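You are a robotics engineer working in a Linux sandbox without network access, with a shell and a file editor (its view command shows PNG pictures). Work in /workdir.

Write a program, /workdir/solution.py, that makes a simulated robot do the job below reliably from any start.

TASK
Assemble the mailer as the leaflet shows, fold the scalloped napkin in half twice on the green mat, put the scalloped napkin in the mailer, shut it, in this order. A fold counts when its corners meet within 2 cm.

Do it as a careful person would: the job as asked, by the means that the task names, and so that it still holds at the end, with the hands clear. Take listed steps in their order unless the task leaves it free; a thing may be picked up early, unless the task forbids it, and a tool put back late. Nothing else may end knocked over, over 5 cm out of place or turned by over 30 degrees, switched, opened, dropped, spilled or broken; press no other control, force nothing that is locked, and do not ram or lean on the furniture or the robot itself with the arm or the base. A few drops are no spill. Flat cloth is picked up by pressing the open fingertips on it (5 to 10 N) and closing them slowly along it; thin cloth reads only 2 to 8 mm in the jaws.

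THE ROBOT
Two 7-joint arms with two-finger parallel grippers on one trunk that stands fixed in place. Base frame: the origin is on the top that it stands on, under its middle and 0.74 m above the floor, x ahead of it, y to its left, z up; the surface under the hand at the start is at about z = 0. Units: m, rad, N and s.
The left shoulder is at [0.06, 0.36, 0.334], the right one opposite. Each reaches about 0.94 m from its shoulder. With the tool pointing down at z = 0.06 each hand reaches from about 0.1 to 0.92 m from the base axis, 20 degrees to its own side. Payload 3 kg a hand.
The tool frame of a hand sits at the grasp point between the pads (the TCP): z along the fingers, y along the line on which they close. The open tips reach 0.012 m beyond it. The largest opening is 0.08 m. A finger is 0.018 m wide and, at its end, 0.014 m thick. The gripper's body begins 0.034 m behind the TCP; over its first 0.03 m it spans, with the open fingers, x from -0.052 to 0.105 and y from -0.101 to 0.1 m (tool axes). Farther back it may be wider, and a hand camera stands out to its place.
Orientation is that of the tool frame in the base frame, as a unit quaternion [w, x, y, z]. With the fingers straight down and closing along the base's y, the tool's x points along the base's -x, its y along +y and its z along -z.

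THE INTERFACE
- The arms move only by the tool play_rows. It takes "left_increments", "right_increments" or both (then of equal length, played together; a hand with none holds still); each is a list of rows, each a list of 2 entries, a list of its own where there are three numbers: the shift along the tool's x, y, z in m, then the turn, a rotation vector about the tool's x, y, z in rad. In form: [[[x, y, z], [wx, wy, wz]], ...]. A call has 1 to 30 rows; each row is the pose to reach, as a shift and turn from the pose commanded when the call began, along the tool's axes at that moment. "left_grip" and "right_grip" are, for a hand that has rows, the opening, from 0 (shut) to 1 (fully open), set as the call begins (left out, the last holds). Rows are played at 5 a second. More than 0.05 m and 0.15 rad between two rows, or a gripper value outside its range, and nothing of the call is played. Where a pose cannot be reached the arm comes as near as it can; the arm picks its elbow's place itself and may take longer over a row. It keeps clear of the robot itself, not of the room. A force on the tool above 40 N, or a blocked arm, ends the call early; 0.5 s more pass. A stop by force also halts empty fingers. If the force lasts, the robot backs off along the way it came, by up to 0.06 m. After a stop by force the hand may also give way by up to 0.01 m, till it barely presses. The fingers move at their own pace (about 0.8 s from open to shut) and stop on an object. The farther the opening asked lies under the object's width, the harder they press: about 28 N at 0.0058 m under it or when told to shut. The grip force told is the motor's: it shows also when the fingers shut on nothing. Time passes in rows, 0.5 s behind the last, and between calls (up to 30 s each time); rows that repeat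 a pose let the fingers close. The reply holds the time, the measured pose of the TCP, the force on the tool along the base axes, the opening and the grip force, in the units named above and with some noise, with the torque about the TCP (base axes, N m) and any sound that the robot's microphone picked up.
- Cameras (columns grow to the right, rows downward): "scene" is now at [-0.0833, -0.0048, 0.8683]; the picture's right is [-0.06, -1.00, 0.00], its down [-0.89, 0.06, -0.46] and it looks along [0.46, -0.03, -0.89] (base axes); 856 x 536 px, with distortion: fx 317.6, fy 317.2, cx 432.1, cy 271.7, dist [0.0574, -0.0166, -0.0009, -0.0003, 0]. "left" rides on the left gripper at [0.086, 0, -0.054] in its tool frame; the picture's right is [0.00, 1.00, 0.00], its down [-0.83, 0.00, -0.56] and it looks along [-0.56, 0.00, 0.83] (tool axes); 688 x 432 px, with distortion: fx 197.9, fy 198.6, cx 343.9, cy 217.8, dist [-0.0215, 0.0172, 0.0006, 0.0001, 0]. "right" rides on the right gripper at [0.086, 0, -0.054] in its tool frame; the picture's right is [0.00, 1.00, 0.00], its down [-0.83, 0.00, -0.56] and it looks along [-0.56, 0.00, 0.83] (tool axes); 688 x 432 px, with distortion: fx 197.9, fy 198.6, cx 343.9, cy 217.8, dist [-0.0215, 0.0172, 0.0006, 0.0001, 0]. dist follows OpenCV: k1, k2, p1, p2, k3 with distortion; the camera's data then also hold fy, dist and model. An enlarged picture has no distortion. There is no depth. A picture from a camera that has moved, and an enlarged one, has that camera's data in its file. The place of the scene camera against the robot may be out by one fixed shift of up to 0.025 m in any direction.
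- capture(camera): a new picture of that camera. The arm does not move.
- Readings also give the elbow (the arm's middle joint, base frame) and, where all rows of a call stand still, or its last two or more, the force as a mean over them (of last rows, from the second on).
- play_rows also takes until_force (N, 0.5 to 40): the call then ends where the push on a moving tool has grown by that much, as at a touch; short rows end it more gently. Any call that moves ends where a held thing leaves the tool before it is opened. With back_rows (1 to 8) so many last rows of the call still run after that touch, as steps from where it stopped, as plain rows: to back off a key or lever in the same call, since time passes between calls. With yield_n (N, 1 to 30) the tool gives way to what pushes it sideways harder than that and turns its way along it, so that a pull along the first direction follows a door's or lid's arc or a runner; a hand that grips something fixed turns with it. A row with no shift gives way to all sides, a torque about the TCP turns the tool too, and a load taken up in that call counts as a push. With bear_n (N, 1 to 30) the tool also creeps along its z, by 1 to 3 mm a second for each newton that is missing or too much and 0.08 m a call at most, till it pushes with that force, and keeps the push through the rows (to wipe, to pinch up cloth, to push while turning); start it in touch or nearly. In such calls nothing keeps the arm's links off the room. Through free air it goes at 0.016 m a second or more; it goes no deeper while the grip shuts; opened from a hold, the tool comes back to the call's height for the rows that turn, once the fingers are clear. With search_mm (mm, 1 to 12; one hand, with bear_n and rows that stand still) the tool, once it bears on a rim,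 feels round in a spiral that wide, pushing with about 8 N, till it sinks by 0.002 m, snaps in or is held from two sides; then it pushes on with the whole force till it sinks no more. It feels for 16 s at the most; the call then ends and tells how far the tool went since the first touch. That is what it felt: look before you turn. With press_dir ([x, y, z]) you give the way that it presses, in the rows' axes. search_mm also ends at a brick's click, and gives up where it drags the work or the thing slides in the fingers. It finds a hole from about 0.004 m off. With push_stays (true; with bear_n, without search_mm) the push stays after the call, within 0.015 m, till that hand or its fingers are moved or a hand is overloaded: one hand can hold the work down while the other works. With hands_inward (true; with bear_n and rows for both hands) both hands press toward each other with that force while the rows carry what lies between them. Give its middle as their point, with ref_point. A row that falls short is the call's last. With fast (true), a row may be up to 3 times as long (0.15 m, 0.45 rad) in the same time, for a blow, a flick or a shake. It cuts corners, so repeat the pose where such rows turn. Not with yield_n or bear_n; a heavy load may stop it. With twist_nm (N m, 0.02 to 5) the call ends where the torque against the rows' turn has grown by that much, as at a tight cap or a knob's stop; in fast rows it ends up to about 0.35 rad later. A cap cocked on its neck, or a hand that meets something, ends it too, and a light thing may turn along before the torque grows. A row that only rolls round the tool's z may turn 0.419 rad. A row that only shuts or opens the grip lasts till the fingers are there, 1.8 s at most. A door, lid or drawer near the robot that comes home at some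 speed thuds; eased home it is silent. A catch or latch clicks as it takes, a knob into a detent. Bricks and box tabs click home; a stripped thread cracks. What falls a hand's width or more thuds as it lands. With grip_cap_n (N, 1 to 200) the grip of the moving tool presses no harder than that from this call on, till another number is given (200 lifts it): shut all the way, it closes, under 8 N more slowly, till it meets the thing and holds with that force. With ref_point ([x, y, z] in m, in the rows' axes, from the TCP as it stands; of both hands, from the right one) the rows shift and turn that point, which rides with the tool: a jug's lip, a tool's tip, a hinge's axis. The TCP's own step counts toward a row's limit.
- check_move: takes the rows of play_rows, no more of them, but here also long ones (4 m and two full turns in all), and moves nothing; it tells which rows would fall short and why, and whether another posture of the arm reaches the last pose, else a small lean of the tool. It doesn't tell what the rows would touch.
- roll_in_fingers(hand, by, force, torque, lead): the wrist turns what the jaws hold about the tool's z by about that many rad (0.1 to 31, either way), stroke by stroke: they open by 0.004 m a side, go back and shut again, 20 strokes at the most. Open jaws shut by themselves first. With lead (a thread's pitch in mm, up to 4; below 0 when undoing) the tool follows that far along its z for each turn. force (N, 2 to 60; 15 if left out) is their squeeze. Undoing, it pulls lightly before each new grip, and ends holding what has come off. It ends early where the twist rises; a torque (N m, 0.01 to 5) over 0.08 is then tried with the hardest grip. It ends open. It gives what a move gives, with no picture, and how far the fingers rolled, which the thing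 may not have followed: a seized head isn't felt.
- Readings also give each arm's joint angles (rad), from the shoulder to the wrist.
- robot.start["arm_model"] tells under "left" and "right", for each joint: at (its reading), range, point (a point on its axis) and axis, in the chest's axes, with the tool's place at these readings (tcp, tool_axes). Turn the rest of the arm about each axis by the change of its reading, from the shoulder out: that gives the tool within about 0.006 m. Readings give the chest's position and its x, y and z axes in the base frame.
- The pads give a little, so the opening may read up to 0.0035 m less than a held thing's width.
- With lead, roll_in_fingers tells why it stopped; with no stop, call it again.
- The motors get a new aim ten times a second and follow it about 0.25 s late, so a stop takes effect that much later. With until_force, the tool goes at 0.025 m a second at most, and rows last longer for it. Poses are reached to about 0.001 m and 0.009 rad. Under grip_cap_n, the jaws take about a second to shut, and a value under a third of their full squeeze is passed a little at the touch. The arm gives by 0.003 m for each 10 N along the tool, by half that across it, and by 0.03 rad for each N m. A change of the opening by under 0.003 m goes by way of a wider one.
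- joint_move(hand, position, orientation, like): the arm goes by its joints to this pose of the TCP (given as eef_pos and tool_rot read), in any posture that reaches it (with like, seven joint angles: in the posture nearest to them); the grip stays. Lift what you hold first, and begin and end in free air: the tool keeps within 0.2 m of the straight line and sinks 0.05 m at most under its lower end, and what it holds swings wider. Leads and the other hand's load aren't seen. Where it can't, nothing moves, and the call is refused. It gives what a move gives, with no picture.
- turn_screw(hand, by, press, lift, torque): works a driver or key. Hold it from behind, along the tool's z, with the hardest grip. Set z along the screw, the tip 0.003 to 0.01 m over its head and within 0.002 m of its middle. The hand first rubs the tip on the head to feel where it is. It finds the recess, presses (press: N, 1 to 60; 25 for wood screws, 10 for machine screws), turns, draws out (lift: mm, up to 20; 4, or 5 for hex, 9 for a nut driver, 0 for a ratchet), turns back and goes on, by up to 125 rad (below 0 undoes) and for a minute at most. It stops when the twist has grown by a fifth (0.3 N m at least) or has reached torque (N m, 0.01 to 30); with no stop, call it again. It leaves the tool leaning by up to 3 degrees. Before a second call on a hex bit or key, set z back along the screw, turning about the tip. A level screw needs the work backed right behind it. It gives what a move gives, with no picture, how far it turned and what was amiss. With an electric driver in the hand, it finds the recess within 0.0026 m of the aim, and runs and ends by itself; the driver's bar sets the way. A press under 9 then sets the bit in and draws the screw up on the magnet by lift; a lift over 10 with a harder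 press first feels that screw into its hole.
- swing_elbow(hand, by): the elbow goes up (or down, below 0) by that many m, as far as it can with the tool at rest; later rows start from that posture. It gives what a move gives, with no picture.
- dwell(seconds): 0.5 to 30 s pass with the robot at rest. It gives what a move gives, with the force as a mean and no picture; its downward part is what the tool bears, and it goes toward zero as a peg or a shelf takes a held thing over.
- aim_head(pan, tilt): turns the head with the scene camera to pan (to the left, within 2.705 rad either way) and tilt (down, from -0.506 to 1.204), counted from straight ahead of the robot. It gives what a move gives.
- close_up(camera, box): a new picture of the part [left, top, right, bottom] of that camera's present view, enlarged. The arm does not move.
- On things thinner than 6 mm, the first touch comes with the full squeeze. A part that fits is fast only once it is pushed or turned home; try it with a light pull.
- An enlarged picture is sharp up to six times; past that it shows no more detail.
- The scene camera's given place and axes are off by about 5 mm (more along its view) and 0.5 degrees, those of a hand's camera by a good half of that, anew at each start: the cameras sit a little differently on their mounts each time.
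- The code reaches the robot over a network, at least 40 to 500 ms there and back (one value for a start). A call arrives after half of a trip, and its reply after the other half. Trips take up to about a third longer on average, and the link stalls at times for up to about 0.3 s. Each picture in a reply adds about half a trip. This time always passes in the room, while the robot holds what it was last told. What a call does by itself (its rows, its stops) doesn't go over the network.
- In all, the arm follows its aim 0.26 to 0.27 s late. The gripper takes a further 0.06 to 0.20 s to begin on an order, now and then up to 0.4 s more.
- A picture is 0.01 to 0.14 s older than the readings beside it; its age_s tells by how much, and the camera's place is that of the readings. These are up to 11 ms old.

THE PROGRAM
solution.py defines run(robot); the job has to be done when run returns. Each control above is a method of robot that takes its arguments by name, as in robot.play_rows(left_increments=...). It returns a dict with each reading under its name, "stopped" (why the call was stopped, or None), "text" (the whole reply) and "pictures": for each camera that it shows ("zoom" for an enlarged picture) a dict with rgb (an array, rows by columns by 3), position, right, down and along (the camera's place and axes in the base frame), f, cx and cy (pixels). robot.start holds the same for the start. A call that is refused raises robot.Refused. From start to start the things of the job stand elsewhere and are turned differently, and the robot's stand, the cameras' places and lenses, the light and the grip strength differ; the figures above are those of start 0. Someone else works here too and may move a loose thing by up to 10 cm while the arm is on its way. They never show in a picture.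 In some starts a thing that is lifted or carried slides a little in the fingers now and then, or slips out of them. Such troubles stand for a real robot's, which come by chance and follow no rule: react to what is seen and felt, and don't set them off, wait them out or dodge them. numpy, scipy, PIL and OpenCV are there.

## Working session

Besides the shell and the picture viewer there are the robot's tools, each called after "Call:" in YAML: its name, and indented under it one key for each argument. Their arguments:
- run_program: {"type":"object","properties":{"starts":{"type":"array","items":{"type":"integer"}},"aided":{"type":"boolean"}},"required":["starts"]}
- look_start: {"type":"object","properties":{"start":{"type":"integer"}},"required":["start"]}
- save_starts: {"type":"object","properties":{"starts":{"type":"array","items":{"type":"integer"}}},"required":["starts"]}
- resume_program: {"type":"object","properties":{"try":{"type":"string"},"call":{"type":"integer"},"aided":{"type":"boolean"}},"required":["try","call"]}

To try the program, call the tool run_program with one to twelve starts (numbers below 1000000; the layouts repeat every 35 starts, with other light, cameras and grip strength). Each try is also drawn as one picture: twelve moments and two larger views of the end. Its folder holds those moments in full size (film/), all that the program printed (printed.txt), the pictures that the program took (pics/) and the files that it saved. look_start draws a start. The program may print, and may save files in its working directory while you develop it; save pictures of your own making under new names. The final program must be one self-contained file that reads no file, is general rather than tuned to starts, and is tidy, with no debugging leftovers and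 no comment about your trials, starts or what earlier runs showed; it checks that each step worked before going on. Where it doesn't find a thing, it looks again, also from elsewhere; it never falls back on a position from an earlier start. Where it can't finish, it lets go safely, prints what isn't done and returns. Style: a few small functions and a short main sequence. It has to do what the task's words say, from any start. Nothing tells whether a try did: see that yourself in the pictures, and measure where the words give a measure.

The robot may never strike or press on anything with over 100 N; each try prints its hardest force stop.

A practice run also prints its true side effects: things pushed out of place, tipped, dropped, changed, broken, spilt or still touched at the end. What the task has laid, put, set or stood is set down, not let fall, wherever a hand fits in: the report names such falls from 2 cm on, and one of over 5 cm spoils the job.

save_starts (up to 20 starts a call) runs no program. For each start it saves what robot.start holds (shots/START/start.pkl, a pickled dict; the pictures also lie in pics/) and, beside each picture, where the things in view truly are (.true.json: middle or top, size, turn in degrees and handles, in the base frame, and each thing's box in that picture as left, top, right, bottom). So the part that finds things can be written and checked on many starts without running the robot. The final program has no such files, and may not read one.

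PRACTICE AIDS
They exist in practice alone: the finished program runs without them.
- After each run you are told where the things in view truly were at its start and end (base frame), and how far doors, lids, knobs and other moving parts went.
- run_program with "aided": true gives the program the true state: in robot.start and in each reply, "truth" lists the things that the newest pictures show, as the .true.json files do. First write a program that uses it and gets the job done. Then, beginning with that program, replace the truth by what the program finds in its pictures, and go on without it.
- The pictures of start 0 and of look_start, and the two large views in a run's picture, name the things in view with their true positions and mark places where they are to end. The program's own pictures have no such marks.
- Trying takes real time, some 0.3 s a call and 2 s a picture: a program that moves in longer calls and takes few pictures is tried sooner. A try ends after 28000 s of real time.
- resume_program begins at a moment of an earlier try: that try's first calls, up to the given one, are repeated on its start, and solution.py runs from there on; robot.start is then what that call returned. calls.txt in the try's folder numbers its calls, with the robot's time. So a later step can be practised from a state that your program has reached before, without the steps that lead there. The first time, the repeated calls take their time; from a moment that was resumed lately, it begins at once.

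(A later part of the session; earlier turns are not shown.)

```bash
cd /workdir && cat src/see.py
```

```text
# ---------------------------------------------------------------- pictures

CAMERAS = ('scene',) + HANDS


def camera_doubt():
    """How sure each camera's given shift and turn are, as an information matrix."""
    return np.diag(np.repeat([0.015, 0.009, 0.003, 0.005, 0.003, 0.005], 3) ** -2.)


def nudge(twist):
    pose = shift(*twist[:3])
    pose[:3, :3] = Rotation.from_rotvec(twist[3:]).as_matrix()
    return pose


class View:
    """A picture without distortion, and what it tells of card (1), no card (-1) or an arm in the way (0)."""

    def __init__(self, rig, camera, picture):
        self.rig, self.index = rig, CAMERAS.index(camera)
        self.f, self.middle = picture['f'], vec(picture['cx'], picture['cy'])
        self.mount = shift(*picture['position'])
        self.mount[:3, :3] = Rotation.from_matrix(np.c_[picture['right'], picture['down'], picture['along']]).as_matrix()
        rgb = np.float32(picture['rgb'])
        if 'dist' in picture:
            lens = [np.array([[self.f, 0, picture['cx']], [0, fy, picture['cy']], [0, 0, 1]])
                    for fy in (picture['fy'], self.f)]
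            rgb = cv2.undistort(rgb, lens[0], vec(*picture['dist']), None, lens[1])
        self.rgb, self.size = cv2.GaussianBlur(rgb, (0, 0), 0.7), vec(*rgb.shape[1::-1])
        red, green, blue = np.moveaxis(np.log(self.rgb + 4), 2, 0)
        self.pink, self.light = red - 1.8 * green + 0.8 * blue, green
        self.free = self.clear_of_arms() & (rgb.sum(2) > 0)
        self.wood = (red - blue > 0.32) & (self.pink < 0.15)
        card = np.clip((self.pink - 0.2) / 0.1, -1, 1)
        self.card = np.where(self.free | self.wood, card, np.maximum(card, 0))

    @property
    def pose(self):
        return self.mount @ nudge(self.rig.skew[self.index])

    def project(self, points):
        """Pixels and depths of points."""
        pose = self.pose
        local = (points - pose[:3, 3]) @ pose[:3, :3]
        return self.middle + self.f * local[..., :2] / np.maximum(local[..., 2:], 1e-3), local[..., 2]

    def rays(self, pixels):
        return np.c_[(pixels - self.middle) / self.f, np.ones(len(pixels))] @ self.pose[:3, :3].T

    def grid(self, step):
        return np.mgrid[step / 2:self.size[1]:step, step / 2:self.size[0]:step][::-1].transpose(1, 2, 0)

    def sample(self, image, pixels):
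        return cv2.remap(np.float32(image), np.float32(pixels), None, cv2.INTER_LINEAR)

    def clear_of_arms(self):
        grid = self.grid(8)
        rays = self.rays(grid.reshape(-1, 2))
        balls = np.concatenate([self.rig.arms[hand].balls(posture(self.rig, hand))[0, :8 if i == self.index else None]
                                for i, hand in enumerate(HANDS, 1)])
        to_balls = balls[:, :3] - self.pose[:3, 3]
        along = np.maximum(0, rays @ to_balls.T) / np.linalg.norm(rays, axis=1, keepdims=True)
        free = ((to_balls ** 2).sum(1) - along ** 2 > (balls[:, 3] + 0.03) ** 2).all(1).reshape(grid.shape[:2])
        if self.index:
            free &= grid[..., 1] < 0.58 * self.size[1]
        return cv2.resize(np.uint8(free), np.int32(self.size), interpolation=cv2.INTER_NEAREST) > 0


def take_view(rig, camera, points=None):
    """A new picture; that of the scene camera is enlarged round `points`, if they are given."""
    if points is None:
        picture = rig.call('capture', camera=camera)['pictures'][camera]
    else:
        wide = rig.overview
        local = (points - wide['position']) @ np.c_[wide['right'], wide['down'], wide['along']]
        lens = np.array([[wide['f'], 0, wide['cx']], [0, wide['fy'], wide['cy']], [0, 0, 1]])
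        pixels = cv2.projectPoints(local, np.zeros(3), np.zeros(3), lens, vec(*wide['dist']))[0][:, 0]
        box = np.clip(np.r_[pixels.min(0) - 22, pixels.max(0) + 22], 0, 2 * wide['rgb'].shape[1::-1])
        picture = rig.call('close_up', camera=camera, box=np.int32(box).tolist())['pictures']['zoom']
    return View(rig, camera, picture)


# ---------------------------------------------------------------- seeing the mailer

NAMES = list(PANELS)
BEND = 0.0012         # radius of a crease
BLOOM = 0.6           # pixels by which the card's colour spreads in a picture


def panel_map():
    """Which panel lies at each millimetre of the flat blank; -1 where there is no card."""
    found = np.full((500, 420), -1, np.int32)
    for index, (*_, outline) in enumerate(PANELS.values()):
        cv2.fillPoly(found, [np.int32(16 * (1000 * np.array(outline) + (210, 145)))], index, shift=4)
    return found


def rim_points():
    """Points along the rims of all panels, the way out of the card at each, and its panel."""
    rows = []
    for index, (*_, outline) in enumerate(PANELS.values()):
        outline = np.array(outline)
        for a, b in zip(outline, np.roll(outline, -1, 0)):
            count = int(np.linalg.norm(b - a) / 0.009)
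            out = (b - a)[::-1] * (1, -1) / np.linalg.norm(b - a)
            out *= np.sign(out @ (a - outline.mean(0)))
            rows += [(*a + (b - a) * (k + 0.5) / count, *out, index) for k in range(count)]
    rows = np.array(rows)
    return rows[:, :2], rows[:, 2:4], rows[:, 4].astype(int)


def carried_by(crease):
    """The panels that turn with a crease."""
    return [crease] + [name for child in NAMES if PANELS[child][0] == crease for name in carried_by(child)]


PANEL_MAP = panel_map()
RIM, RIM_OUT, RIM_PANEL = rim_points()
RIM_CREASE = PANEL_MAP[tuple(np.int32(1000 * RIM + 1.3 * RIM_OUT + (210.5, 145.5)).T[::-1])] >= 0
TURNS_WITH = np.array([[name in carried_by(crease) for crease in NAMES[1:]] for name in NAMES])


def cast(eye, rays, poses, names=NAMES):
    """How far along each ray the first of the panels `names` lies."""
    depth = np.full(len(rays), np.inf)
    for name in names:
        start, way = (eye - poses[name][:3, 3]) @ poses[name][:3, :3], rays @ poses[name][:3, :3]
        far = (np.clip(start[2], 0, CARD) - start[2]) / (way[:, 2] + 1e-9)
        u, v = (np.clip(1000 * (start[i] + far * way[:, i]) + at, 0, end).astype(int)
                for i, at, end in ((0, 210.5, 419), (1, 145.5, 499)))
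        met = (PANEL_MAP[v, u] == NAMES.index(name)) & (far > 0) & (far < depth)
        depth[met] = far[met]
    return depth


def visible_rim(view, poses, names):
    """Rim points of the panels `names` that stand out in a view.

    Returns their places, panels, pixels, outward normals in the picture, the size of a pixel there,
    and whether they stand against other card.
    """
    chosen = np.isin(RIM_PANEL, [NAMES.index(name) for name in names])
    panel, eye = RIM_PANEL[chosen], view.pose[:3, 3]
    frames = np.array([poses[name] for name in NAMES])[panel, :3]
    face = CARD * np.where(RIM_CREASE[chosen], 0.5, ((eye - frames[..., 3]) * frames[..., 2]).sum(1) > 0)
    points = np.einsum('nij,nj->ni', frames, np.c_[RIM[chosen], face, np.ones(len(face))])
    pixels, depth = view.project(points)
    outward, onward = (view.project(points + 1e-4 * np.einsum('nij,nj->ni', frames[..., :2], way))[0] - pixels
                       for way in (RIM_OUT[chosen], RIM_OUT[chosen, ::-1] * (1, -1)))
    normal = onward[:, ::-1] * (1, -1) / (np.linalg.norm(onward, axis=1, keepdims=True) + 1e-12)
    normal *= np.sign((normal * outward).sum(1))[:, None]
    pixel = np.maximum(depth, 0.01) / view.f
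    pixels += (RIM_CREASE[chosen] * BEND / pixel)[:, None] * normal
    probe = np.maximum(3, 0.003 / pixel)[:, None] * normal
    probes = np.concatenate([pixels + times * probe for times in (-1, 0, 1, 2)])
    inner, rim, near, far = cast(eye, view.rays(probes), poses).reshape(4, -1)
    good = ((depth > 0.03) & (rim > depth - 0.004) & (inner < 9) & (np.minimum(near, far) > depth + 0.012)
            & ((near < 9) == (far < 9)) & (abs(pixels - view.size / 2) < view.size / 2 - 12).all(1))
    return [some[good] for some in (points, panel, pixels, normal, pixel, near < 9)]


def edge_offsets(view, pixels, normal, step, against):
    """Pixels by which the edges lie beyond where they are expected: nan where none shows, inf where one may be hidden."""
    across = pixels[:, None] + (step[:, None] * np.arange(-9, 10))[..., None] * normal[:, None]
    card, pink, light, free = (view.sample(image, across) for image in (view.card, view.pink, view.light, view.free))
    inside, beyond = np.minimum(card[:, :-6], card[:, 1:-5]), np.maximum(card[:, 5:-1], card[:, 6:])
    linear = pink * np.exp(light)
    fading = (linear[:, 2:-4] - linear[:, 4:-2]) / (linear[:, 1:-5].clip(1) + 1)
    contrast = (3 * abs(light[:, 2:-4] - light[:, 4:-2]) + 1.5 * abs(fading)).clip(0, 1.5)
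    strength = np.where(against[:, None], (inside > 0) * (free[:, 6:] + card[:, 6:] > 0.9) * (contrast + 0.15),
                        np.minimum(inside, -beyond).clip(0, 0.6) + 0.5 * fading.clip(0, 1))
    best = np.argmax(strength - 0.02 * abs(np.arange(-6, 7)), 1)[:, None]
    window = np.take_along_axis(linear, best + np.arange(7), 1)
    share = (window[:, 1:6] - window[:, 6:]) / (window[:, :1] - window[:, 6:]).clip(1)
    offset = step * (best[:, 0] - 6 + ~against * (share.clip(-0.1, 1.1).sum(1) - 2.5)) - BLOOM * ~against
    hidden = (card[:, 6:13] == 0).any(1) | ((free[:, 6:13] < 1) & (card[:, 6:13] > -0.5) & (card[:, 6:13] < 0.5)).any(1)
    return np.where(np.take_along_axis(strength, best, 1)[:, 0] > 0.6, offset, np.where(hidden, np.inf, np.nan))


def find_edges(view, poses, reach, names=NAMES):
    """Look across the rims of the card, up to `reach` either way, for their edges in a view.

    Returns the rim points, their panels, the direction in which each was sought, how far off it was found
    (nan if not at all), how exact that is, and whether it stands against other card.
    """
    points, panel, pixels, normal, pixel, against = visible_rim(view, poses, names)
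    offset = edge_offsets(view, pixels, normal, np.maximum(1, reach / 6 / pixel), against) if len(pixel) else pixel
    way = np.c_[normal, -(normal * (pixels - view.middle)).sum(1) / view.f] @ view.pose[:3, :3].T
    noise = np.hypot(0.5 * pixel, np.where(against, 0.0018, 0.0006))
    return [some[~np.isinf(offset)] for some in (points, panel, way, offset * pixel, noise, against)]


def locked(rig, crease):
    """Whether side walls that have clicked home hold this crease."""
    if crease in ('front', 'back'):
        return len(rig.clicked) == 2
    return crease[1] in rig.clicked and crease[0] != 'wing'


class Sighting:
    """The mailer's pose and creases, and the cameras' errors, brought to agree with the edges in some views."""

    def __init__(self, rig, views, box, folds, reaches=(0.008, 0.005, 0.003)):
        skew, angles = rig.skew, vec(*[folds[name] for name in NAMES[1:]])
        stiff = (abs(angles) < 4) | [locked(rig, name) for name in NAMES[1:]]
        loose = np.r_[.02, .02, .0004, .004, .004, .1, np.where(stiff, 0.012, 0.08)]
        prior, state = block_diag(np.diag(loose ** -2), rig.sure), np.zeros(len(loose) + 18)
        self.box, self.folds = box, folds
        for reach in reaches:
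            poses = panel_poses(self.box, self.folds)
            slopes, offset, noise, weight, panel, against = map(np.concatenate, zip(*[
                self.measure(view, poses, reach) for view in views]))
            change = np.zeros(len(state))
            for scale in np.linspace(reach / 0.001, 1.5, 4):
                misfit = (offset - slopes @ change) / noise
                trust = weight / noise ** 2 / (1 + (misfit / scale) ** 2) ** 2
                sure = prior + (slopes.T * trust) @ slopes
                change = np.linalg.solve(sure, slopes.T @ (trust * offset) - prior @ state)
            state += change
            self.box, self.folds = box @ nudge(state[:6]), dict(zip(NAMES[1:], angles + np.degrees(state[6:-18])))
            self.skew = rig.skew = skew + state[-18:].reshape(3, 6)
        rig.skew, self.box = skew, flat(*self.box[:2, 3], heading(self.box[:, 0]))
        doubt, found = np.linalg.inv(sure), (weight > 0) & (abs(misfit) < 3)
        self.sure, spread = np.linalg.inv(doubt[-18:, -18:]), np.sqrt(np.diag(doubt))
        self.doubt = np.linalg.norm(spread[[0, 1, 5]] * (1, 1, 0.15))
        self.share = found[~against].sum() / ((~against).sum() + 3)
        self.found, self.missed = (dict(zip(NAMES[1:], TURNS_WITH[panel[some]].sum(0))) for some in (found, ~found))
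        self.score = 2 * found.sum() - len(found)

    def measure(self, view, poses, reach):
        points, panel, way, offset, noise, against = find_edges(view, poses, reach)
        pivots = np.array([apply(poses[name], (*PANELS[name][1], CARD / 2)) for name in NAMES[1:]])
        axes = np.array([poses[name][:3, :2] @ (PANELS[name][2][1], -PANELS[name][2][0]) for name in NAMES[1:]])

        def rigid(pose):
            return np.c_[way @ pose[:3, :3], np.cross(points - pose[:3, 3], way) @ pose[:3, :3]]
        turning = np.einsum('nki,ni->nk', np.cross(axes, points[:, None] - pivots), way) * TURNS_WITH[panel]
        slopes = np.c_[rigid(self.box), turning, -np.kron(np.eye(3)[view.index], rigid(view.pose))]
        found = np.isfinite(offset)
        return slopes, np.nan_to_num(offset), noise, found / (2 + found.sum() / 40), panel, against


def search_place(views, box, folds, far, turn):
    """The place within `far` and `turn` of `box` at which the card covers most pink."""
    points, random = card_points(np.eye(4), folds), np.random.default_rng(0)
    points = points[::2]
    best, size = vec(*box[:2, 3], heading(box[:, 0])), vec(far, far, turn)
    count = int(np.clip(far ** 2 * turn * 1500, 300, 12000))
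    while size[0] > 0.003:
        x, y, yaw = (best + size * np.r_[np.zeros((1, 3)), random.uniform(-1, 1, (count, 3))]).T[..., None]
        placed = np.stack(np.broadcast_arrays(x + cos(yaw) * points[:, 0] - sin(yaw) * points[:, 1],
                                              y + sin(yaw) * points[:, 0] + cos(yaw) * points[:, 1], points[:, 2]), -1)
        cover = sum(view.sample(view.card, view.project(placed)[0].clip(-9, 9999)).sum(1) for view in views)
        best = np.c_[x, y, yaw][np.argmax(cover)]
        size, count = np.minimum(size / 2, (0.04, 0.04, 12)), 300
    return flat(*best)


def search_crease(views, box, folds, crease):
    """The angle of one crease that accounts best for the pink areas and the edges in the views."""
    moving = carried_by(crease)
    angles = np.r_[folds[crease], np.arange(0, 112, 3)]
    options = [panel_poses(box, {**folds, crease: angle}) for angle in angles]
    score = -0.01 * abs(angles - folds[crease])
    for view in views:
        eye, pixels = view.pose[:3, 3], view.grid(6)
        card, rays = view.sample(view.card, pixels).ravel(), view.rays(pixels.reshape(-1, 2))
        open_ = (card != 0) & np.isinf(cast(eye, rays, options[0], [name for name in NAMES if name not in moving]))
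        for i, poses in enumerate(options):
            depth = cast(eye, rays[open_], poses, moving)
            score[i] += 1e4 * (card[open_] * (6 * np.nan_to_num(depth, posinf=0) / view.f) ** 2).sum()
            offset = find_edges(view, poses, 0.003, moving)[3]
            score[i] += 0.3 * np.where(np.isnan(offset), -0.5, 1 - (offset / 0.006) ** 2).clip(-0.5).sum()
    return angles[np.argmax(score)]


def refold(rig, views, seen, creases):
    """Try other angles for `creases`, and for those whose rims do not show where they should."""
    for crease in NAMES[1:]:
        if not locked(rig, crease) and (crease in creases or seen.missed[crease] > 2 + 0.5 * seen.found[crease]):
            angle = search_crease(views, seen.box, seen.folds, crease)
            if abs(angle - seen.folds[crease]) > 2:
                again = Sighting(rig, views, seen.box, {**seen.folds, crease: angle})
                if again.score > seen.score + 4 and again.found[crease] > 0.7 * again.missed[crease]:
                    seen = again
    return seen


def sight(rig, views, creases):
    """Find the mailer in the views, ever farther from where and how it is expected."""
    best = refold(rig, views, Sighting(rig, views, rig.box, rig.folds), creases)
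    for far, turn in ((0.02, 6), (0.05, 12), (0.12, 25), (0.25, 180)):
        if best.share > 0.72:
            break
        for folds in (rig.folds, rig.seen)[:1 + bool(creases)]:
            seen = Sighting(rig, views, search_place(views, rig.box, folds, far, turn), folds)
            if seen.share > 0.3:
                best = max(best, refold(rig, views, seen, creases), key=lambda seen: seen.score)
    return best


def take_views(rig):
    """Pictures of the mailer from all cameras that have it in view."""
    points = card_points(rig.box, rig.folds)
    views = [take_view(rig, 'scene', points)]
    for hand in HANDS:
        x, y, z = ((points - apply(rig.aim[hand], (0.086, 0, -0.054))) @ rig.aim[hand][:3, :3]).T
        ahead, down = 0.83 * z - 0.56 * x, -0.56 * z - 0.83 * x
        if ((abs(y) < 1.7 * ahead) & (down > -ahead) & (down < 0.3 * ahead) & (ahead < 0.7)).any():
            views.append(take_view(rig, hand))
    return views


def look(rig, creases=(), elsewhere=True):
    """Find where the mailer is and how it is folded, with a special eye on `creases` and those just folded."""
    if isinstance(rig, Rehearsal):
        return
    creases = [name for name in NAMES[1:]
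               if name in creases or abs(rig.folds[name] - rig.seen[name]) > 8 and not locked(rig, name)]
    views = take_views(rig)
    seen = sight(rig, views, creases)
    hand = other(rig.holder[0]) if rig.holder else 'right'
    for facings in ((260, 240, 280, 180), (110, 130, 90, 150))[:2 * elsewhere]:
        unseen = [name for name in creases if seen.found[name] < 4 and name[0] not in ('top', 'inner')]
        if seen.share > 0.6 and seen.doubt < 0.002 and not unseen:
            break
        try:
            go_to_view(rig, hand, apply(seen.box if seen.share > 0.4 else rig.box, (0, 0.03, 0)), facings)
        except Failed:
            continue
        views += take_views(rig)
        seen = sight(rig, views, creases)
    if seen.share < 0.4:
        raise Failed('the mailer is not to be seen')
    if seen.share > 0.8:
        rig.skew, rig.sure = seen.skew, seen.sure
    rig.box, rig.seen = seen.box, {**rig.folds, **seen.folds}
    rig.folds = dict(rig.seen)
    if rig.holder:
        held = np.linalg.inv(rig.box) @ rig.aim[rig.holder[0]]
        rig.held = shift(z=rig.held[2, 3] - held[2, 3]) @ held


# ---------------------------------------------------------------- seeing the table and the napkin

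GLOW = 9              # mm by which it looks larger than it is
HEM = 0.007           # from a corner of the napkin to its white


def from_above(view, images, middle, half, z, step):
    """The cells of a level square round `middle`, and what each of a view's `images` shows there."""
    span = np.arange(step / 2 - half, half, step)
    cells = np.stack(np.broadcast_arrays(middle[0] + span[:, None], middle[1] + span, z), -1)
    pixels = view.project(cells)[0].clip(-9, 9999)
    return [cells[..., :2]] + [view.sample(image, pixels) for image in images]


def densest(view, image, side):
    """The middle of the square on the table that holds most of `image`, and how full it is."""
    cells, shown = from_above(view, [image], (0.4, 0), 0.7, CARD, 0.002)
    cover = cv2.blur(shown, (round(side / 0.002),) * 2, borderType=cv2.BORDER_CONSTANT)
    return cells.reshape(-1, 2)[cover.argmax()], cover.max()


def see_table(rig, view):
    """Find the mat, and the right end of the leaflet that stands behind it; tells whether the mat showed."""
    rig.mat, cover = densest(view, view.pink < -0.2, 2 * MAT)
    line = vec(*rig.mat, 0) + [(MAT + 0.032, -by, 0.005) for by in np.arange(0.1, 0.32, 0.002)]
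    bare = np.convolve(view.sample(view.wood, view.project(line[None])[0])[0], np.ones(15), 'valid') > 14
    rig.leaflet = rig.mat[0] + MAT + 0.005, line[np.argmax(np.r_[bare[:-1], True]), 1]
    return cover > 0.25


def align_scene(rig, scene, close):
    """Take the scene camera's shift from where it and a hand's camera see the blank."""
    rig.box = sight(rig, [close], []).box
    offset = (rig.box - search_place([scene], rig.box, rig.folds, 0.05, 4))[:3, 3]
    rig.skew[0, :3] += offset @ scene.mount[:3, :3]


def patch(mask, worth, mend=1):
    """The connected part of `mask` with most `worth`, with gaps up to `mend` cells closed and thin lines left out."""
    for kind, size in ((cv2.MORPH_CLOSE, mend), (cv2.MORPH_OPEN, 5)):
        mask = cv2.morphologyEx(np.uint8(mask), kind, np.ones((size, size)))
    parts = cv2.connectedComponents(mask)[1]
    return (parts == np.argmax(np.bincount(parts.ravel(), (worth * mask).ravel()))) & (mask > 0)


class Napkin:
    """The napkin as it lies near `middle`; its frame is at its far right corner, with y along its far edge."""

    def __init__(self, view, middle):
        cells, pink, wood, free = from_above(view, (view.pink, view.wood, view.free), middle, 0.26, CLOTH, 0.001)
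        on_mat = abs(cells - middle).max(2) < MAT - 0.006
        white = (abs(pink) < 0.2) & (wood < 0.5) & (free > 0.5) & (cells[..., 0] < middle[0] + MAT)
        hem = (pink > 0.2) & (on_mat | (cv2.dilate(pink, np.ones((5, 5))) > 0.65))
        cloth = cv2.erode(np.uint8(patch(white | hem, on_mat, 5)), np.ones((GLOW, GLOW))) > 0
        self.whole = cloth.sum() > 5000 and free[cv2.dilate(np.uint8(cloth), np.ones((13, 13))) > 0].min() > 0.5
        if not self.whole:
            return
        points, face = cells[cloth], cells[patch(white & cloth, on_mat)]
        yaw = (cv2.minAreaRect(np.float32(1000 * points))[2] + 45) % 90 - 45
        diagonals = np.array([(cos(yaw + by), sin(yaw + by)) for by in (-45, 45)]).T
        corners, top = points[np.argmax(points @ diagonals, 0)], face[np.argmax(face @ diagonals, 0)]
        self.frame = flat(*corners[0], heading(corners[1] - corners[0]) - 90)
        self.points = (points - corners[0]) @ self.frame[:2, :2]
        self.size, self.spread = np.ptp(self.points, axis=0), np.linalg.norm(corners - top, axis=1) - HEM
        x, y = (self.points - self.points.mean(0))[abs(self.points[:, 0] / self.size[0] + 0.5) < 0.4].T
        self.middle = flat(*points.mean(0), heading(self.frame[:, 0]) + np.degrees(np.polyfit(x, y, 1)[0]))

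    def edge(self, side, inset):
        """A frame on its left (`side` 1) or right edge, `inset` from the far one."""
        across = side * self.points[abs(self.points[:, 0] + inset) < 0.01, 1]
        return self.frame @ shift(-inset, side * across.max())


def look_at_napkin(rig, hand):
    """Hold a hand's camera over the mat and find the napkin; from farther up if it is not all in view."""
    for x, y, height in ((0, 0, 0.2), (0.02, 0, 0.28), (-0.04, -0.06, 0.3)):
        travel(rig, hand, tool((*rig.mat + (x, y), height), 180))
        napkin = Napkin(take_view(rig, hand), rig.mat)
        if napkin.whole:
            return napkin
    raise Failed('the napkin is not to be seen')
```

```bash
cd /workdir && cat dev/aid.py dev/c1.py dev/n16.py dev/t.py dev/mk.sh
```

```text
# ---------------------------------------------------------------- dev aids
import pickle,sys,time
np.set_printoptions(precision=3,suppress=True,linewidth=200)
MOCK=None
NAME={'front':'front wall','back':'back wall','lid':'lid','tuck':'tuck flap'}
for _s,_n in((1,'right'),(-1,'left')):
    for _k,_v in(('front ear','front ear'),('back ear','back ear'),('outer','outer wall'),('top','wall top'),('inner','inner wall'),('wing','lid wing')): NAME[_k,_s]=_n+' '+_v
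def short(k): return k[0].upper() if isinstance(k,str) else 'rl'[k[1]<0]+k[0][0]
def log(*a): open('log.txt','a').write(' '.join(map(str,a))+'\n')
def caller():
    f=sys._getframe(2)
    while f.f_code.co_name in('play','move','go','set_grip','press','call','grasp','swing_to','travel','jog','_c'): f=f.f_back
    return '%s:%d'%(f.f_code.co_name,f.f_lineno-f.f_code.co_firstlineno)
class Dev(Rig):
    spare=None; errs=False
    def __init__(s,robot):
        s.T={}; s.n=0; s.looks=0; s.shown={}; s.stops=[]; s.note(robot.start); Rig.__init__(s,robot); s.cams=dict(robot.start.get('pictures') or {})
        s.shots=[]
    def note(s,r):
        for t in r.get('truth') or []: s.T[t['name']]=dict(t,n=s.n)
    def call(s,name,**k):
        s.n+=1; r=Rig.call(s,name,**k); s.note(r); s.cams.update(r.get('pictures') or {})
        if MOCK: return r
        extra=[l for l in r.get('text','').split('\n') if l and not l.startswith(('clock','left_','right_','chest','head','stops so far','picture','left joints','right joints'))]
        if r.get('stopped'): s.stops.append('#%d %s'%(s.n,caller()))
        if name not in('capture','close_up'):
            b=[s.arms[h].balls(posture(s,h)) for h in HANDS]; g=apart(b[0][:,8:],b[1][:,:19])[0]; g=min(g,apart(b[0][:,8:19],b[1][:,19:])[0])
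            if g<.025: extra.insert(0,'gap%.0f'%(1000*g))
            if s.errs:
              for h in HANDS:
                rows=k.get(h+'_increments'); want=apply(s.aim[h],rows[-1][0]) if rows else vec(*k['position']) if k.get('hand')==h else None
                if want is not None: extra.insert(0,'e'+h[0]+str(np.round(1000*(s.pose(h)[:3,3]-want),1).tolist()).replace(' ',''))
            log('#%d %.0fs'%(s.n,s.now['clock']),caller(),s.changes(),*['%s%s w%.1f'%(h[0].upper(),str(np.round(s.force(h)).astype(int).tolist()).replace(' ',''),1000*s.width(h)) for h in HANDS if np.linalg.norm(s.force(h))>1.5 or h+'_grip' in k],' | '.join(extra)[:150])
        return r
    def changes(s):
        m=s.T.get('mailer'); out=''
        if m:
            cur={'M':(*np.round(np.array(m['centre'])*1000).astype(int).tolist(),int(m['yaw'])%360,m.get('tilt'))}
            cur.update({short(k):int(round(s.T['mailer '+v]['now'])) for k,v in NAME.items() if 'mailer '+v in s.T})
            for k,v in cur.items():
                if (s.shown.get(k)!=v if k=='M' else abs(s.shown.get(k,0)-v)>1): out+=' %s=%s'%(k,str(v).replace(' ','')); s.shown[k]=v
        return out
    def snap(s,c='scene'): return s.call('capture',camera=c)['pictures'][c]
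    def zoom(s,points,c='scene'):
        cam=s.cams.get(c) or s.snap(c)
        P=np.array(points)-cam['position']; z=P@cam['along']; x,y=P@cam['right']/z,P@cam['down']/z; g=1+.05*(x*x+y*y); u=np.c_[cam['cx']+cam['f']*x*g,cam['cy']+cam['f']*y*g]
        H,W=cam['rgb'].shape[:2]
        return s.call('close_up',camera=c,box=[int(x) for x in np.clip(np.r_[u.min(0)-22,u.max(0)+22],0,(W,H,W,H))])['pictures']['zoom']
    def true_state(s,since=-1):
        folds={k:s.T['mailer '+v]['now'] for k,v in NAME.items() if s.T.get('mailer '+v,{'n':-2})['n']>=since}
        m=s.T['mailer']; box=flat(*m['centre'][:2],m['yaw']); P=panel_poses(np.eye(4),{**s.folds,**folds}); A=[(0,0)]; B=[m['centre'][:2]]
        for k in folds:
            t=s.T['mailer '+NAME[k]]; par,cr,way,_=PANELS[k]
            if t['n']>=m['n'] and (par=='base' or k in(('top',1),('top',-1),('inner',1),('inner',-1),'lid','tuck') and abs(t['pivot'][2]-.002)<.0011): A.append(cr); B.append(t['pivot'][:2])
        A,B=np.array(A,float),np.array(B); a,b=A-A.mean(0),B-B.mean(0)
        if len(A)>2:
            yaw=m['yaw']+np.clip(wrap(np.degrees(np.arctan2((a[:,0]*b[:,1]-a[:,1]*b[:,0]).sum(),(a*b).sum()))-m['yaw']),-.5,.5); box=flat(*m['centre'][:2],yaw)
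        return box,folds
    def setup(s):
        if 'green mat' not in s.T or 'mailer leaflet' not in s.T or 'mailer' not in s.T: s.snap()
        s.mat=vec(*s.T['green mat']['top'][:2]); l=s.T.get('mailer leaflet',{'centre':[s.mat[0]+.265,s.mat[1]-.02]})['centre']; s.leaflet=(l[0]-.097,l[1]-.215)
        s.box,f=s.true_state(); s.folds.update(f)
        if MOCK:
            def extra(m,w,h,b):
                P=as_balls(card_points(s.box,s.folds,.06))
                if len(P) and not w.startswith(('slide_box','crease_back','raise_back')): m.log(w,h[0]+' card',apart(b[:13],P)+.01)
            MOCK.extra=extra
RESCUE=True
_take_view=take_view
def take_view(rig,camera,points=None):
    v=_take_view(rig,camera,points); p=dict(rig.cams['zoom' if points is not None else camera]); p['rgb']=cv2.imencode('.jpg',p['rgb'],[1,96])[1]
    rig.shots.append((camera,p,{k:x for k,x in rig.now.items() if k not in('pictures','truth')})); return v
_sight=sight
def sight(rig,views,creases):
    rig.last=s=_sight(rig,views,creases); return s
_look=look
def look(rig,creases=(),elsewhere=True):
    if isinstance(rig,Rehearsal): return
    if MOCK: MOCK.t+=1.8; return
    n=rig.n+1; rig.shots=[]; rig.looks+=1; t=time.process_time()
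    before=dict(guess=(rig.box,dict(rig.folds)),seen=dict(rig.seen),skew=rig.skew.copy(),sure=rig.sure,clicked=set(rig.clicked),holder=rig.holder,mat=rig.mat,step=rig.step,where=sys._getframe(1).f_code.co_name,n=n,arm={k:rig.robot.start[k] for k in START0})
    try: _look(rig,creases,elsewhere); err=None
    except Failed as e: err=e
    box,folds=rig.true_state(n); pickle.dump(dict(before,shots=rig.shots,truth=(box,folds),T=rig.T),open('look%03d.pkl'%rig.looks,'wb'))
    e=np.linalg.inv(box)@rig.box; s=rig.last; far=np.hypot(*e[:2,3])
    bad={short(k):(round(v),round(rig.folds[k])) for k,v in folds.items() if abs(rig.folds[k]-v)>(9 if k[0] not in('top','inner') else 30)}
    log('   look %d pics %d err %.1f,%.1f,%.1f share %.2f doubt %.1f moved %.0f cpu %.1f'%(rig.looks,len(rig.shots),*1000*e[:2,3],heading(e[:,0]),s.share,1000*s.doubt,1000*gap(before['guess'][0],box)[0],time.process_time()-t),str(bad or '').replace(' ','').replace("'",''),err or '',rig.changes())
    if RESCUE and rig.looks>4 and (err or far>.008 or any(abs(a-b)>20 for a,b in bad.values())):
        print('RESCUE%d'%rig.looks,end=' '); rig.box=box; rig.folds.update(folds); rig.seen=dict(rig.folds)
    elif err: raise err
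def corners(rig,tag):
    if MOCK: return
    if rig.T['scalloped napkin']['n']<rig.n-1: rig.snap()
    C=np.array(rig.T['scalloped napkin']['own_corners'])
    print('#%d'%rig.n,tag,str(np.round((C-[*rig.mat,0])*1000).astype(int).tolist()).replace(' ',''),'span %.0f'%(1000*np.linalg.norm(C[:,None]-C,axis=2).max()))
    return C
_look_at_napkin=look_at_napkin
def look_at_napkin(rig,hand,middle,*a):
    if MOCK:
        travel(rig,hand,tool((*middle,.2),180)); rig.nl=k=getattr(rig,'nl',-1)+1; n=Napkin.__new__(Napkin); n.size=vec(*[(.245,.245),(.122,.245),(.125,.13)][min(k,2)]); n.spread=np.zeros(2)
        n.frame=flat(*rig.mat+((.118,-.123),(.098,-.12),(.1,-.135))[min(k,2)],0); n.middle=rig.mat; n.points=np.array([(-x,y) for x in np.arange(0,n.size[0],.005) for y in(0,n.size[1])]); return n
    rig.shots=[]
    try: n=_look_at_napkin(rig,hand,middle,*a)
    finally: pickle.dump(dict(shots=rig.shots,T=rig.T,skew=rig.skew,mat=rig.mat,middle=middle,a=a,arm={k:rig.robot.start[k] for k in START0}),open('nap%03d.pkl'%rig.n,'wb'))
    C=np.array(rig.T['scalloped napkin']['own_corners'])[:,:2]; L=1000*(C-n.frame[:2,3])@n.frame[:2,:2]; f=lambda v:str(np.round(v).astype(int).tolist()).replace(' ','')
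    print('\n#%d size%s spread%s yaw%.0f true%s span%.0f'%(rig.n,f(1000*n.size),f(1000*n.spread),heading(n.frame[:,0]),f(L),np.linalg.norm(L[:,None]-L,axis=2).max()),end=' '); return n
_gather=gather
def gather(rig,hand,*a):
    k=len(rig.stops); w=_gather(rig,hand,*a)
    if MOCK: return .003
    print('%s%sw%.1f'%(hand[0],'!'*(len(rig.stops)-k),1000*w),end=' '); return w
_survey=survey
def survey(rig):
    if MOCK:
        rig.setup(); rig.go('left',shift(-.04,0,.05)@rig.aim['left']); t=apply(rig.box,(0,.03,0))
        for hand,sides in(('right',((260,240,280),(110,130,90))),('left',((200,180,220),(50,70,30)))):
            stand_clear(rig,other(hand),np.array([(*t[:2],z,.2) for z in(.1,.3,.5)]))
            for facings in sides: go_to_view(rig,hand,t,facings)
        return
    _survey(rig); m=rig.T['green mat']['top']; l=rig.T['mailer leaflet']['centre']
    print('mat err',1000*(rig.mat-m[:2]),'leaflet',1000*(vec(*rig.leaflet)-(l[0]-.097,l[1]-.215)),'skew',1000*rig.skew[0,:3],'%.0fs'%rig.now['clock'])
_travel=travel
def travel(rig,hand,goal,grip=None):
    rig.spare=1; _travel(rig,hand,goal,grip)
    if not isinstance(rig,Rehearsal) and rig.spare<0.012: (print if MOCK else log)('     route spare %s %.3f'%(hand,rig.spare),sys._getframe(1).f_code.co_name,goal[:3,3])
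_best_place=best_place
def best_place(rig,ways,yaws):
    way,grip,path=_best_place(rig,ways,yaws); (print if MOCK else log)('==',rig.step,way.__defaults__[0],np.array(rig.spare),grip,[(*np.round(t[:2,3]-[0,rig.mat[1]],2).tolist(),round(heading(t[:,0])%360)) for t in path[-1:]]); return way,grip,path
_achieve=achieve
def achieve(rig,what,done,step,yaws,*variants):
    rig.step=step.__name__; tries=[]
    def counted(r,*a):
        if not isinstance(r,Rehearsal): tries.append(r.n); log('-- %s%s at call %d'%(rig.step,a,r.n))
        return step(r,*a)
    try: _achieve(rig,what,done,counted,yaws,*variants)
    finally:
        if not MOCK: print(rig.step[:12]+str(tries).replace(' ',''),end=' ')
    rig.step='pack'
def guarded(f):
    def g(robot):
        r=Dev(robot); r.step=''
        try: f(r)
        except Failed as e: print('\nFAILED',e)
        print('stops',*r.stops)
    return g
START0=('arm_model','chest position')
def survey(rig):
    rig.go('left',shift(-.04,0,.05)@rig.aim['left'])
    look(rig)
    target=apply(rig.box,(0,.03,0))
    for hand,sides in(('right',((260,240,280),(110,130,90))),('left',((200,180,220),(50,70,30)))):
        stand_clear(rig,other(hand),np.array([(*target[:2],z,.2) for z in(.1,.3,.5)]))
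        for facings in sides:
            go_to_view(rig,hand,target,facings); look(rig)
@guarded
def run(r):
    r.setup(); survey(r); assemble(r); print(); fold_and_pack(r); corners(r,'packed'); shut(r); look(r); print(r.changes())
KEY={133:'a0',114:'b0',70:'c0',181:'d0',87:'a1',216:'b1',137:'c1',179:'d1',204:'a2',84:'b2',118:'c2',273:'d2'}
def rel(r,tag):
    if MOCK: return
    r.snap('right'); t=r.T['scalloped napkin']
    if t['n']<r.n: r.snap(); t=r.T['scalloped napkin']
    C=np.array(t['own_corners']); print(tag+str(np.round(1000*(C[1:]-C[0])[:,:2]).astype(int).tolist()).replace(' ','')+'%.0f'%(1000*np.linalg.norm(C[:,None]-C,axis=2).max()),end=' ')
def transfer(r,kind,release):
    n=look_at_napkin(r,'right',r.mat); print('\n ',kind,release,end=' '); rel(r,'0'); h='right'
    if kind in'ab':
        E=n.edge(1,.06); reach,tilt=((.044,1.2),(.058,1.))[kind=='b']; length=.122-reach
    if kind=='c':
        band=n.points[abs(n.points[:,1]-.062)<.02 if not MOCK else slice(None),0]; E=n.frame@shift(band.min()+.002,.062)@spin(UP,90); reach,tilt=.044,1.5; length=.12-reach
    if kind=='d':
        p=n.points[np.argmax(n.points@(-1,1))]; E=n.frame@shift(*p)@spin(UP,45); reach=.026; length=.142; P=lambda on,z:E@tool((0,-on,z),90)
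        travel(r,h,P(reach,.024),.08)
        if gather(r,h,P(reach,.003),.08,5)<.0023: r.set_grip(h,.06); r.go(h,P(reach,.05)); return
    else:
        P=lambda on,z:E@tool((0,-on,z),180)
        try: scoop(r,h,E,1,4,reach,tilt,(.0023,.02))
        except Failed: return
    rel(r,'G'); r.go(h,*[P(reach+on*length,z) for on,z in((0,.022),(.3,.85*length),(1,length+.05))],speed=.1,rest=2)
    way=-E[:3,1]; mid=vec(*r.mat+(.01,-.03),0); side=way*(kind!='d')
    spot=shift(*mid-E[:3,3]-way*(.085 if kind=='d' else .061))@P(reach,0); drag=.022; z=(.015,.015,.0065)[release]
    r.go(h,shift(*(length+drag)*way+(length+.05)*UP)@spot,speed=.1,rest=2)
    r.go(h,*[shift(*(length+drag)*(1-sin(t))*way+((length-z+.003)*cos(t)+z)*UP)@spot for t in range(0,91,15)],speed=.06,rest=1); rel(r,'L')
    low=r.aim[h]
    for w in (.02,) if release==0 else (.014,.024,.036,reach+.006 if kind!='d' else .06):
        r.go(h,shift(*-w/2*side)@low,grip=w,rest=1)
    r.go(h,shift(z=.05)@r.aim[h],speed=.06); rel(r,'R')
@guarded
def run(r):
    yaw=r.T['mailer']['yaw']%360 if 'mailer' in r.T else 133; kind,k=KEY[min(KEY,key=lambda k:abs(k-yaw))]
    survey(r); fold_napkin(r); rest(r,['left'])
    for i in range(3): transfer(r,kind,(int(k)+i)%3)
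    r.call('aim_head',pan=0,tilt=-.5); r.snap()
_swing=Dev.call
def _c(s,name,**k):
    r=_swing(s,name,**k)
    if name=='swing_elbow' and not MOCK: print('el',np.round(r[k['hand']+'_elbow'],2),end=' ')
    return r
Dev.call=_c
"""t.py start... : run solution.py on the mock"""
import sys,io,contextlib; sys.path[:0]=['/workdir','/workdir/dev']
import solution,mock
for st in [a for a in sys.argv[1:] if a!='-v']:
    r=mock.Mock(int(st)); solution.MOCK=r
    o=io.StringIO()
    try:
        with contextlib.redirect_stdout(o): solution.run(r)
    finally: print(*[l for l in o.getvalue().split('\n') if l and l[0]!='#' and 'None []' not in l and (l[0]!='=' or '-v' in sys.argv)],sep='\n')
    print(st,r.mat[:2],'%.0fs %d calls'%(r.t,r.calls),r.maxbear); last=None
    for (c,k),v in list(r.trace.items())[:40]:
        key=v.split()[1:4]
        if key!=last: print(v)
        last=key
#!/bin/bash
# usage: mk.sh file...  -> solution.py = sources + aid + files
cd /workdir; cat src/core.py src/card.py src/plan.py src/box.py src/napkin.py $(ls src/see.py 2>/dev/null) src/main.py dev/aid.py "$@" > solution.py
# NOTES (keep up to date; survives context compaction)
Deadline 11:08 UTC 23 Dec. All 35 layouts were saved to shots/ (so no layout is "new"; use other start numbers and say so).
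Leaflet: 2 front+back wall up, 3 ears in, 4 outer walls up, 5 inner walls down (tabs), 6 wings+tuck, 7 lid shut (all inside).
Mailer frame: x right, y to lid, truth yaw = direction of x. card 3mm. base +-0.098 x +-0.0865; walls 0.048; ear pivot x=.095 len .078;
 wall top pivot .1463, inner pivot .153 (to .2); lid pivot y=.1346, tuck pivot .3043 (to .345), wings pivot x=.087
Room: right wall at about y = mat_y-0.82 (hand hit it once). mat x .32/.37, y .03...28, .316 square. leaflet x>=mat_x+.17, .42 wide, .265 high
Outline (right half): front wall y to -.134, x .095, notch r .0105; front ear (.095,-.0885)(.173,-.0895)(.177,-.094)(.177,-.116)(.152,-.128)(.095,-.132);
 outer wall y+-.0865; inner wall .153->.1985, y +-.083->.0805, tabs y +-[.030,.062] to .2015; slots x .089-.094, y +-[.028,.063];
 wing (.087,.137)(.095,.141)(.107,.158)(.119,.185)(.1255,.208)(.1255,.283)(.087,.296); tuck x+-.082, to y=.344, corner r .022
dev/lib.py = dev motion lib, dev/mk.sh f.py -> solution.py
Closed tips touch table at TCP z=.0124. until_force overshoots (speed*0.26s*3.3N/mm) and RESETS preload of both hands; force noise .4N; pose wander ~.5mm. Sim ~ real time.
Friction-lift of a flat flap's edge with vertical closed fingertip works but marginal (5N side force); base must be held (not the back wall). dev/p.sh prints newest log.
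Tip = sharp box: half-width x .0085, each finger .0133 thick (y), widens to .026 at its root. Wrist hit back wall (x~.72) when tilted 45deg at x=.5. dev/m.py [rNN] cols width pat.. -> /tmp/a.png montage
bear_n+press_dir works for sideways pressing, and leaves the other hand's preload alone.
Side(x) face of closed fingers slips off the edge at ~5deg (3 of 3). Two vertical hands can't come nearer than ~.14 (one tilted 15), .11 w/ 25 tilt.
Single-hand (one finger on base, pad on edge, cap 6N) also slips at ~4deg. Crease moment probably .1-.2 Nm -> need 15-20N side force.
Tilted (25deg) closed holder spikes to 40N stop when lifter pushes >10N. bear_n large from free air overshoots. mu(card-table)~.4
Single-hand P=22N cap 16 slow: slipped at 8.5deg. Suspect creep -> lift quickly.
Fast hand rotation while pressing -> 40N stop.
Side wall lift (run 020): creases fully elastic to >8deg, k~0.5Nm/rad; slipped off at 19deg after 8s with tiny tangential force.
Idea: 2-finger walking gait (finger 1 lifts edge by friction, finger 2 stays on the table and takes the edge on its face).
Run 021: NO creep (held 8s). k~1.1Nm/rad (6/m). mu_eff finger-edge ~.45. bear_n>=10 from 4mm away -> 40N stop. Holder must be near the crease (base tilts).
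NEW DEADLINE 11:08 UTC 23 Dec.
Runs 022/023: finger 1 corner lift works (8deg, or 15mm with base tilting), but handover to finger 2 dropped the edge twice.
Run 024: gait WORKS when preload is kept (total stiffness only ~2.3N/mm since the blank gives with the holder) -> use 3mm preload.
Run 025 (dev/gait_ok.py): front wall to 92deg OK with gait. Yield ~0.27Nm (6N at edge) from 17deg. Springs back 92 -> 48 (no time dependence).
```

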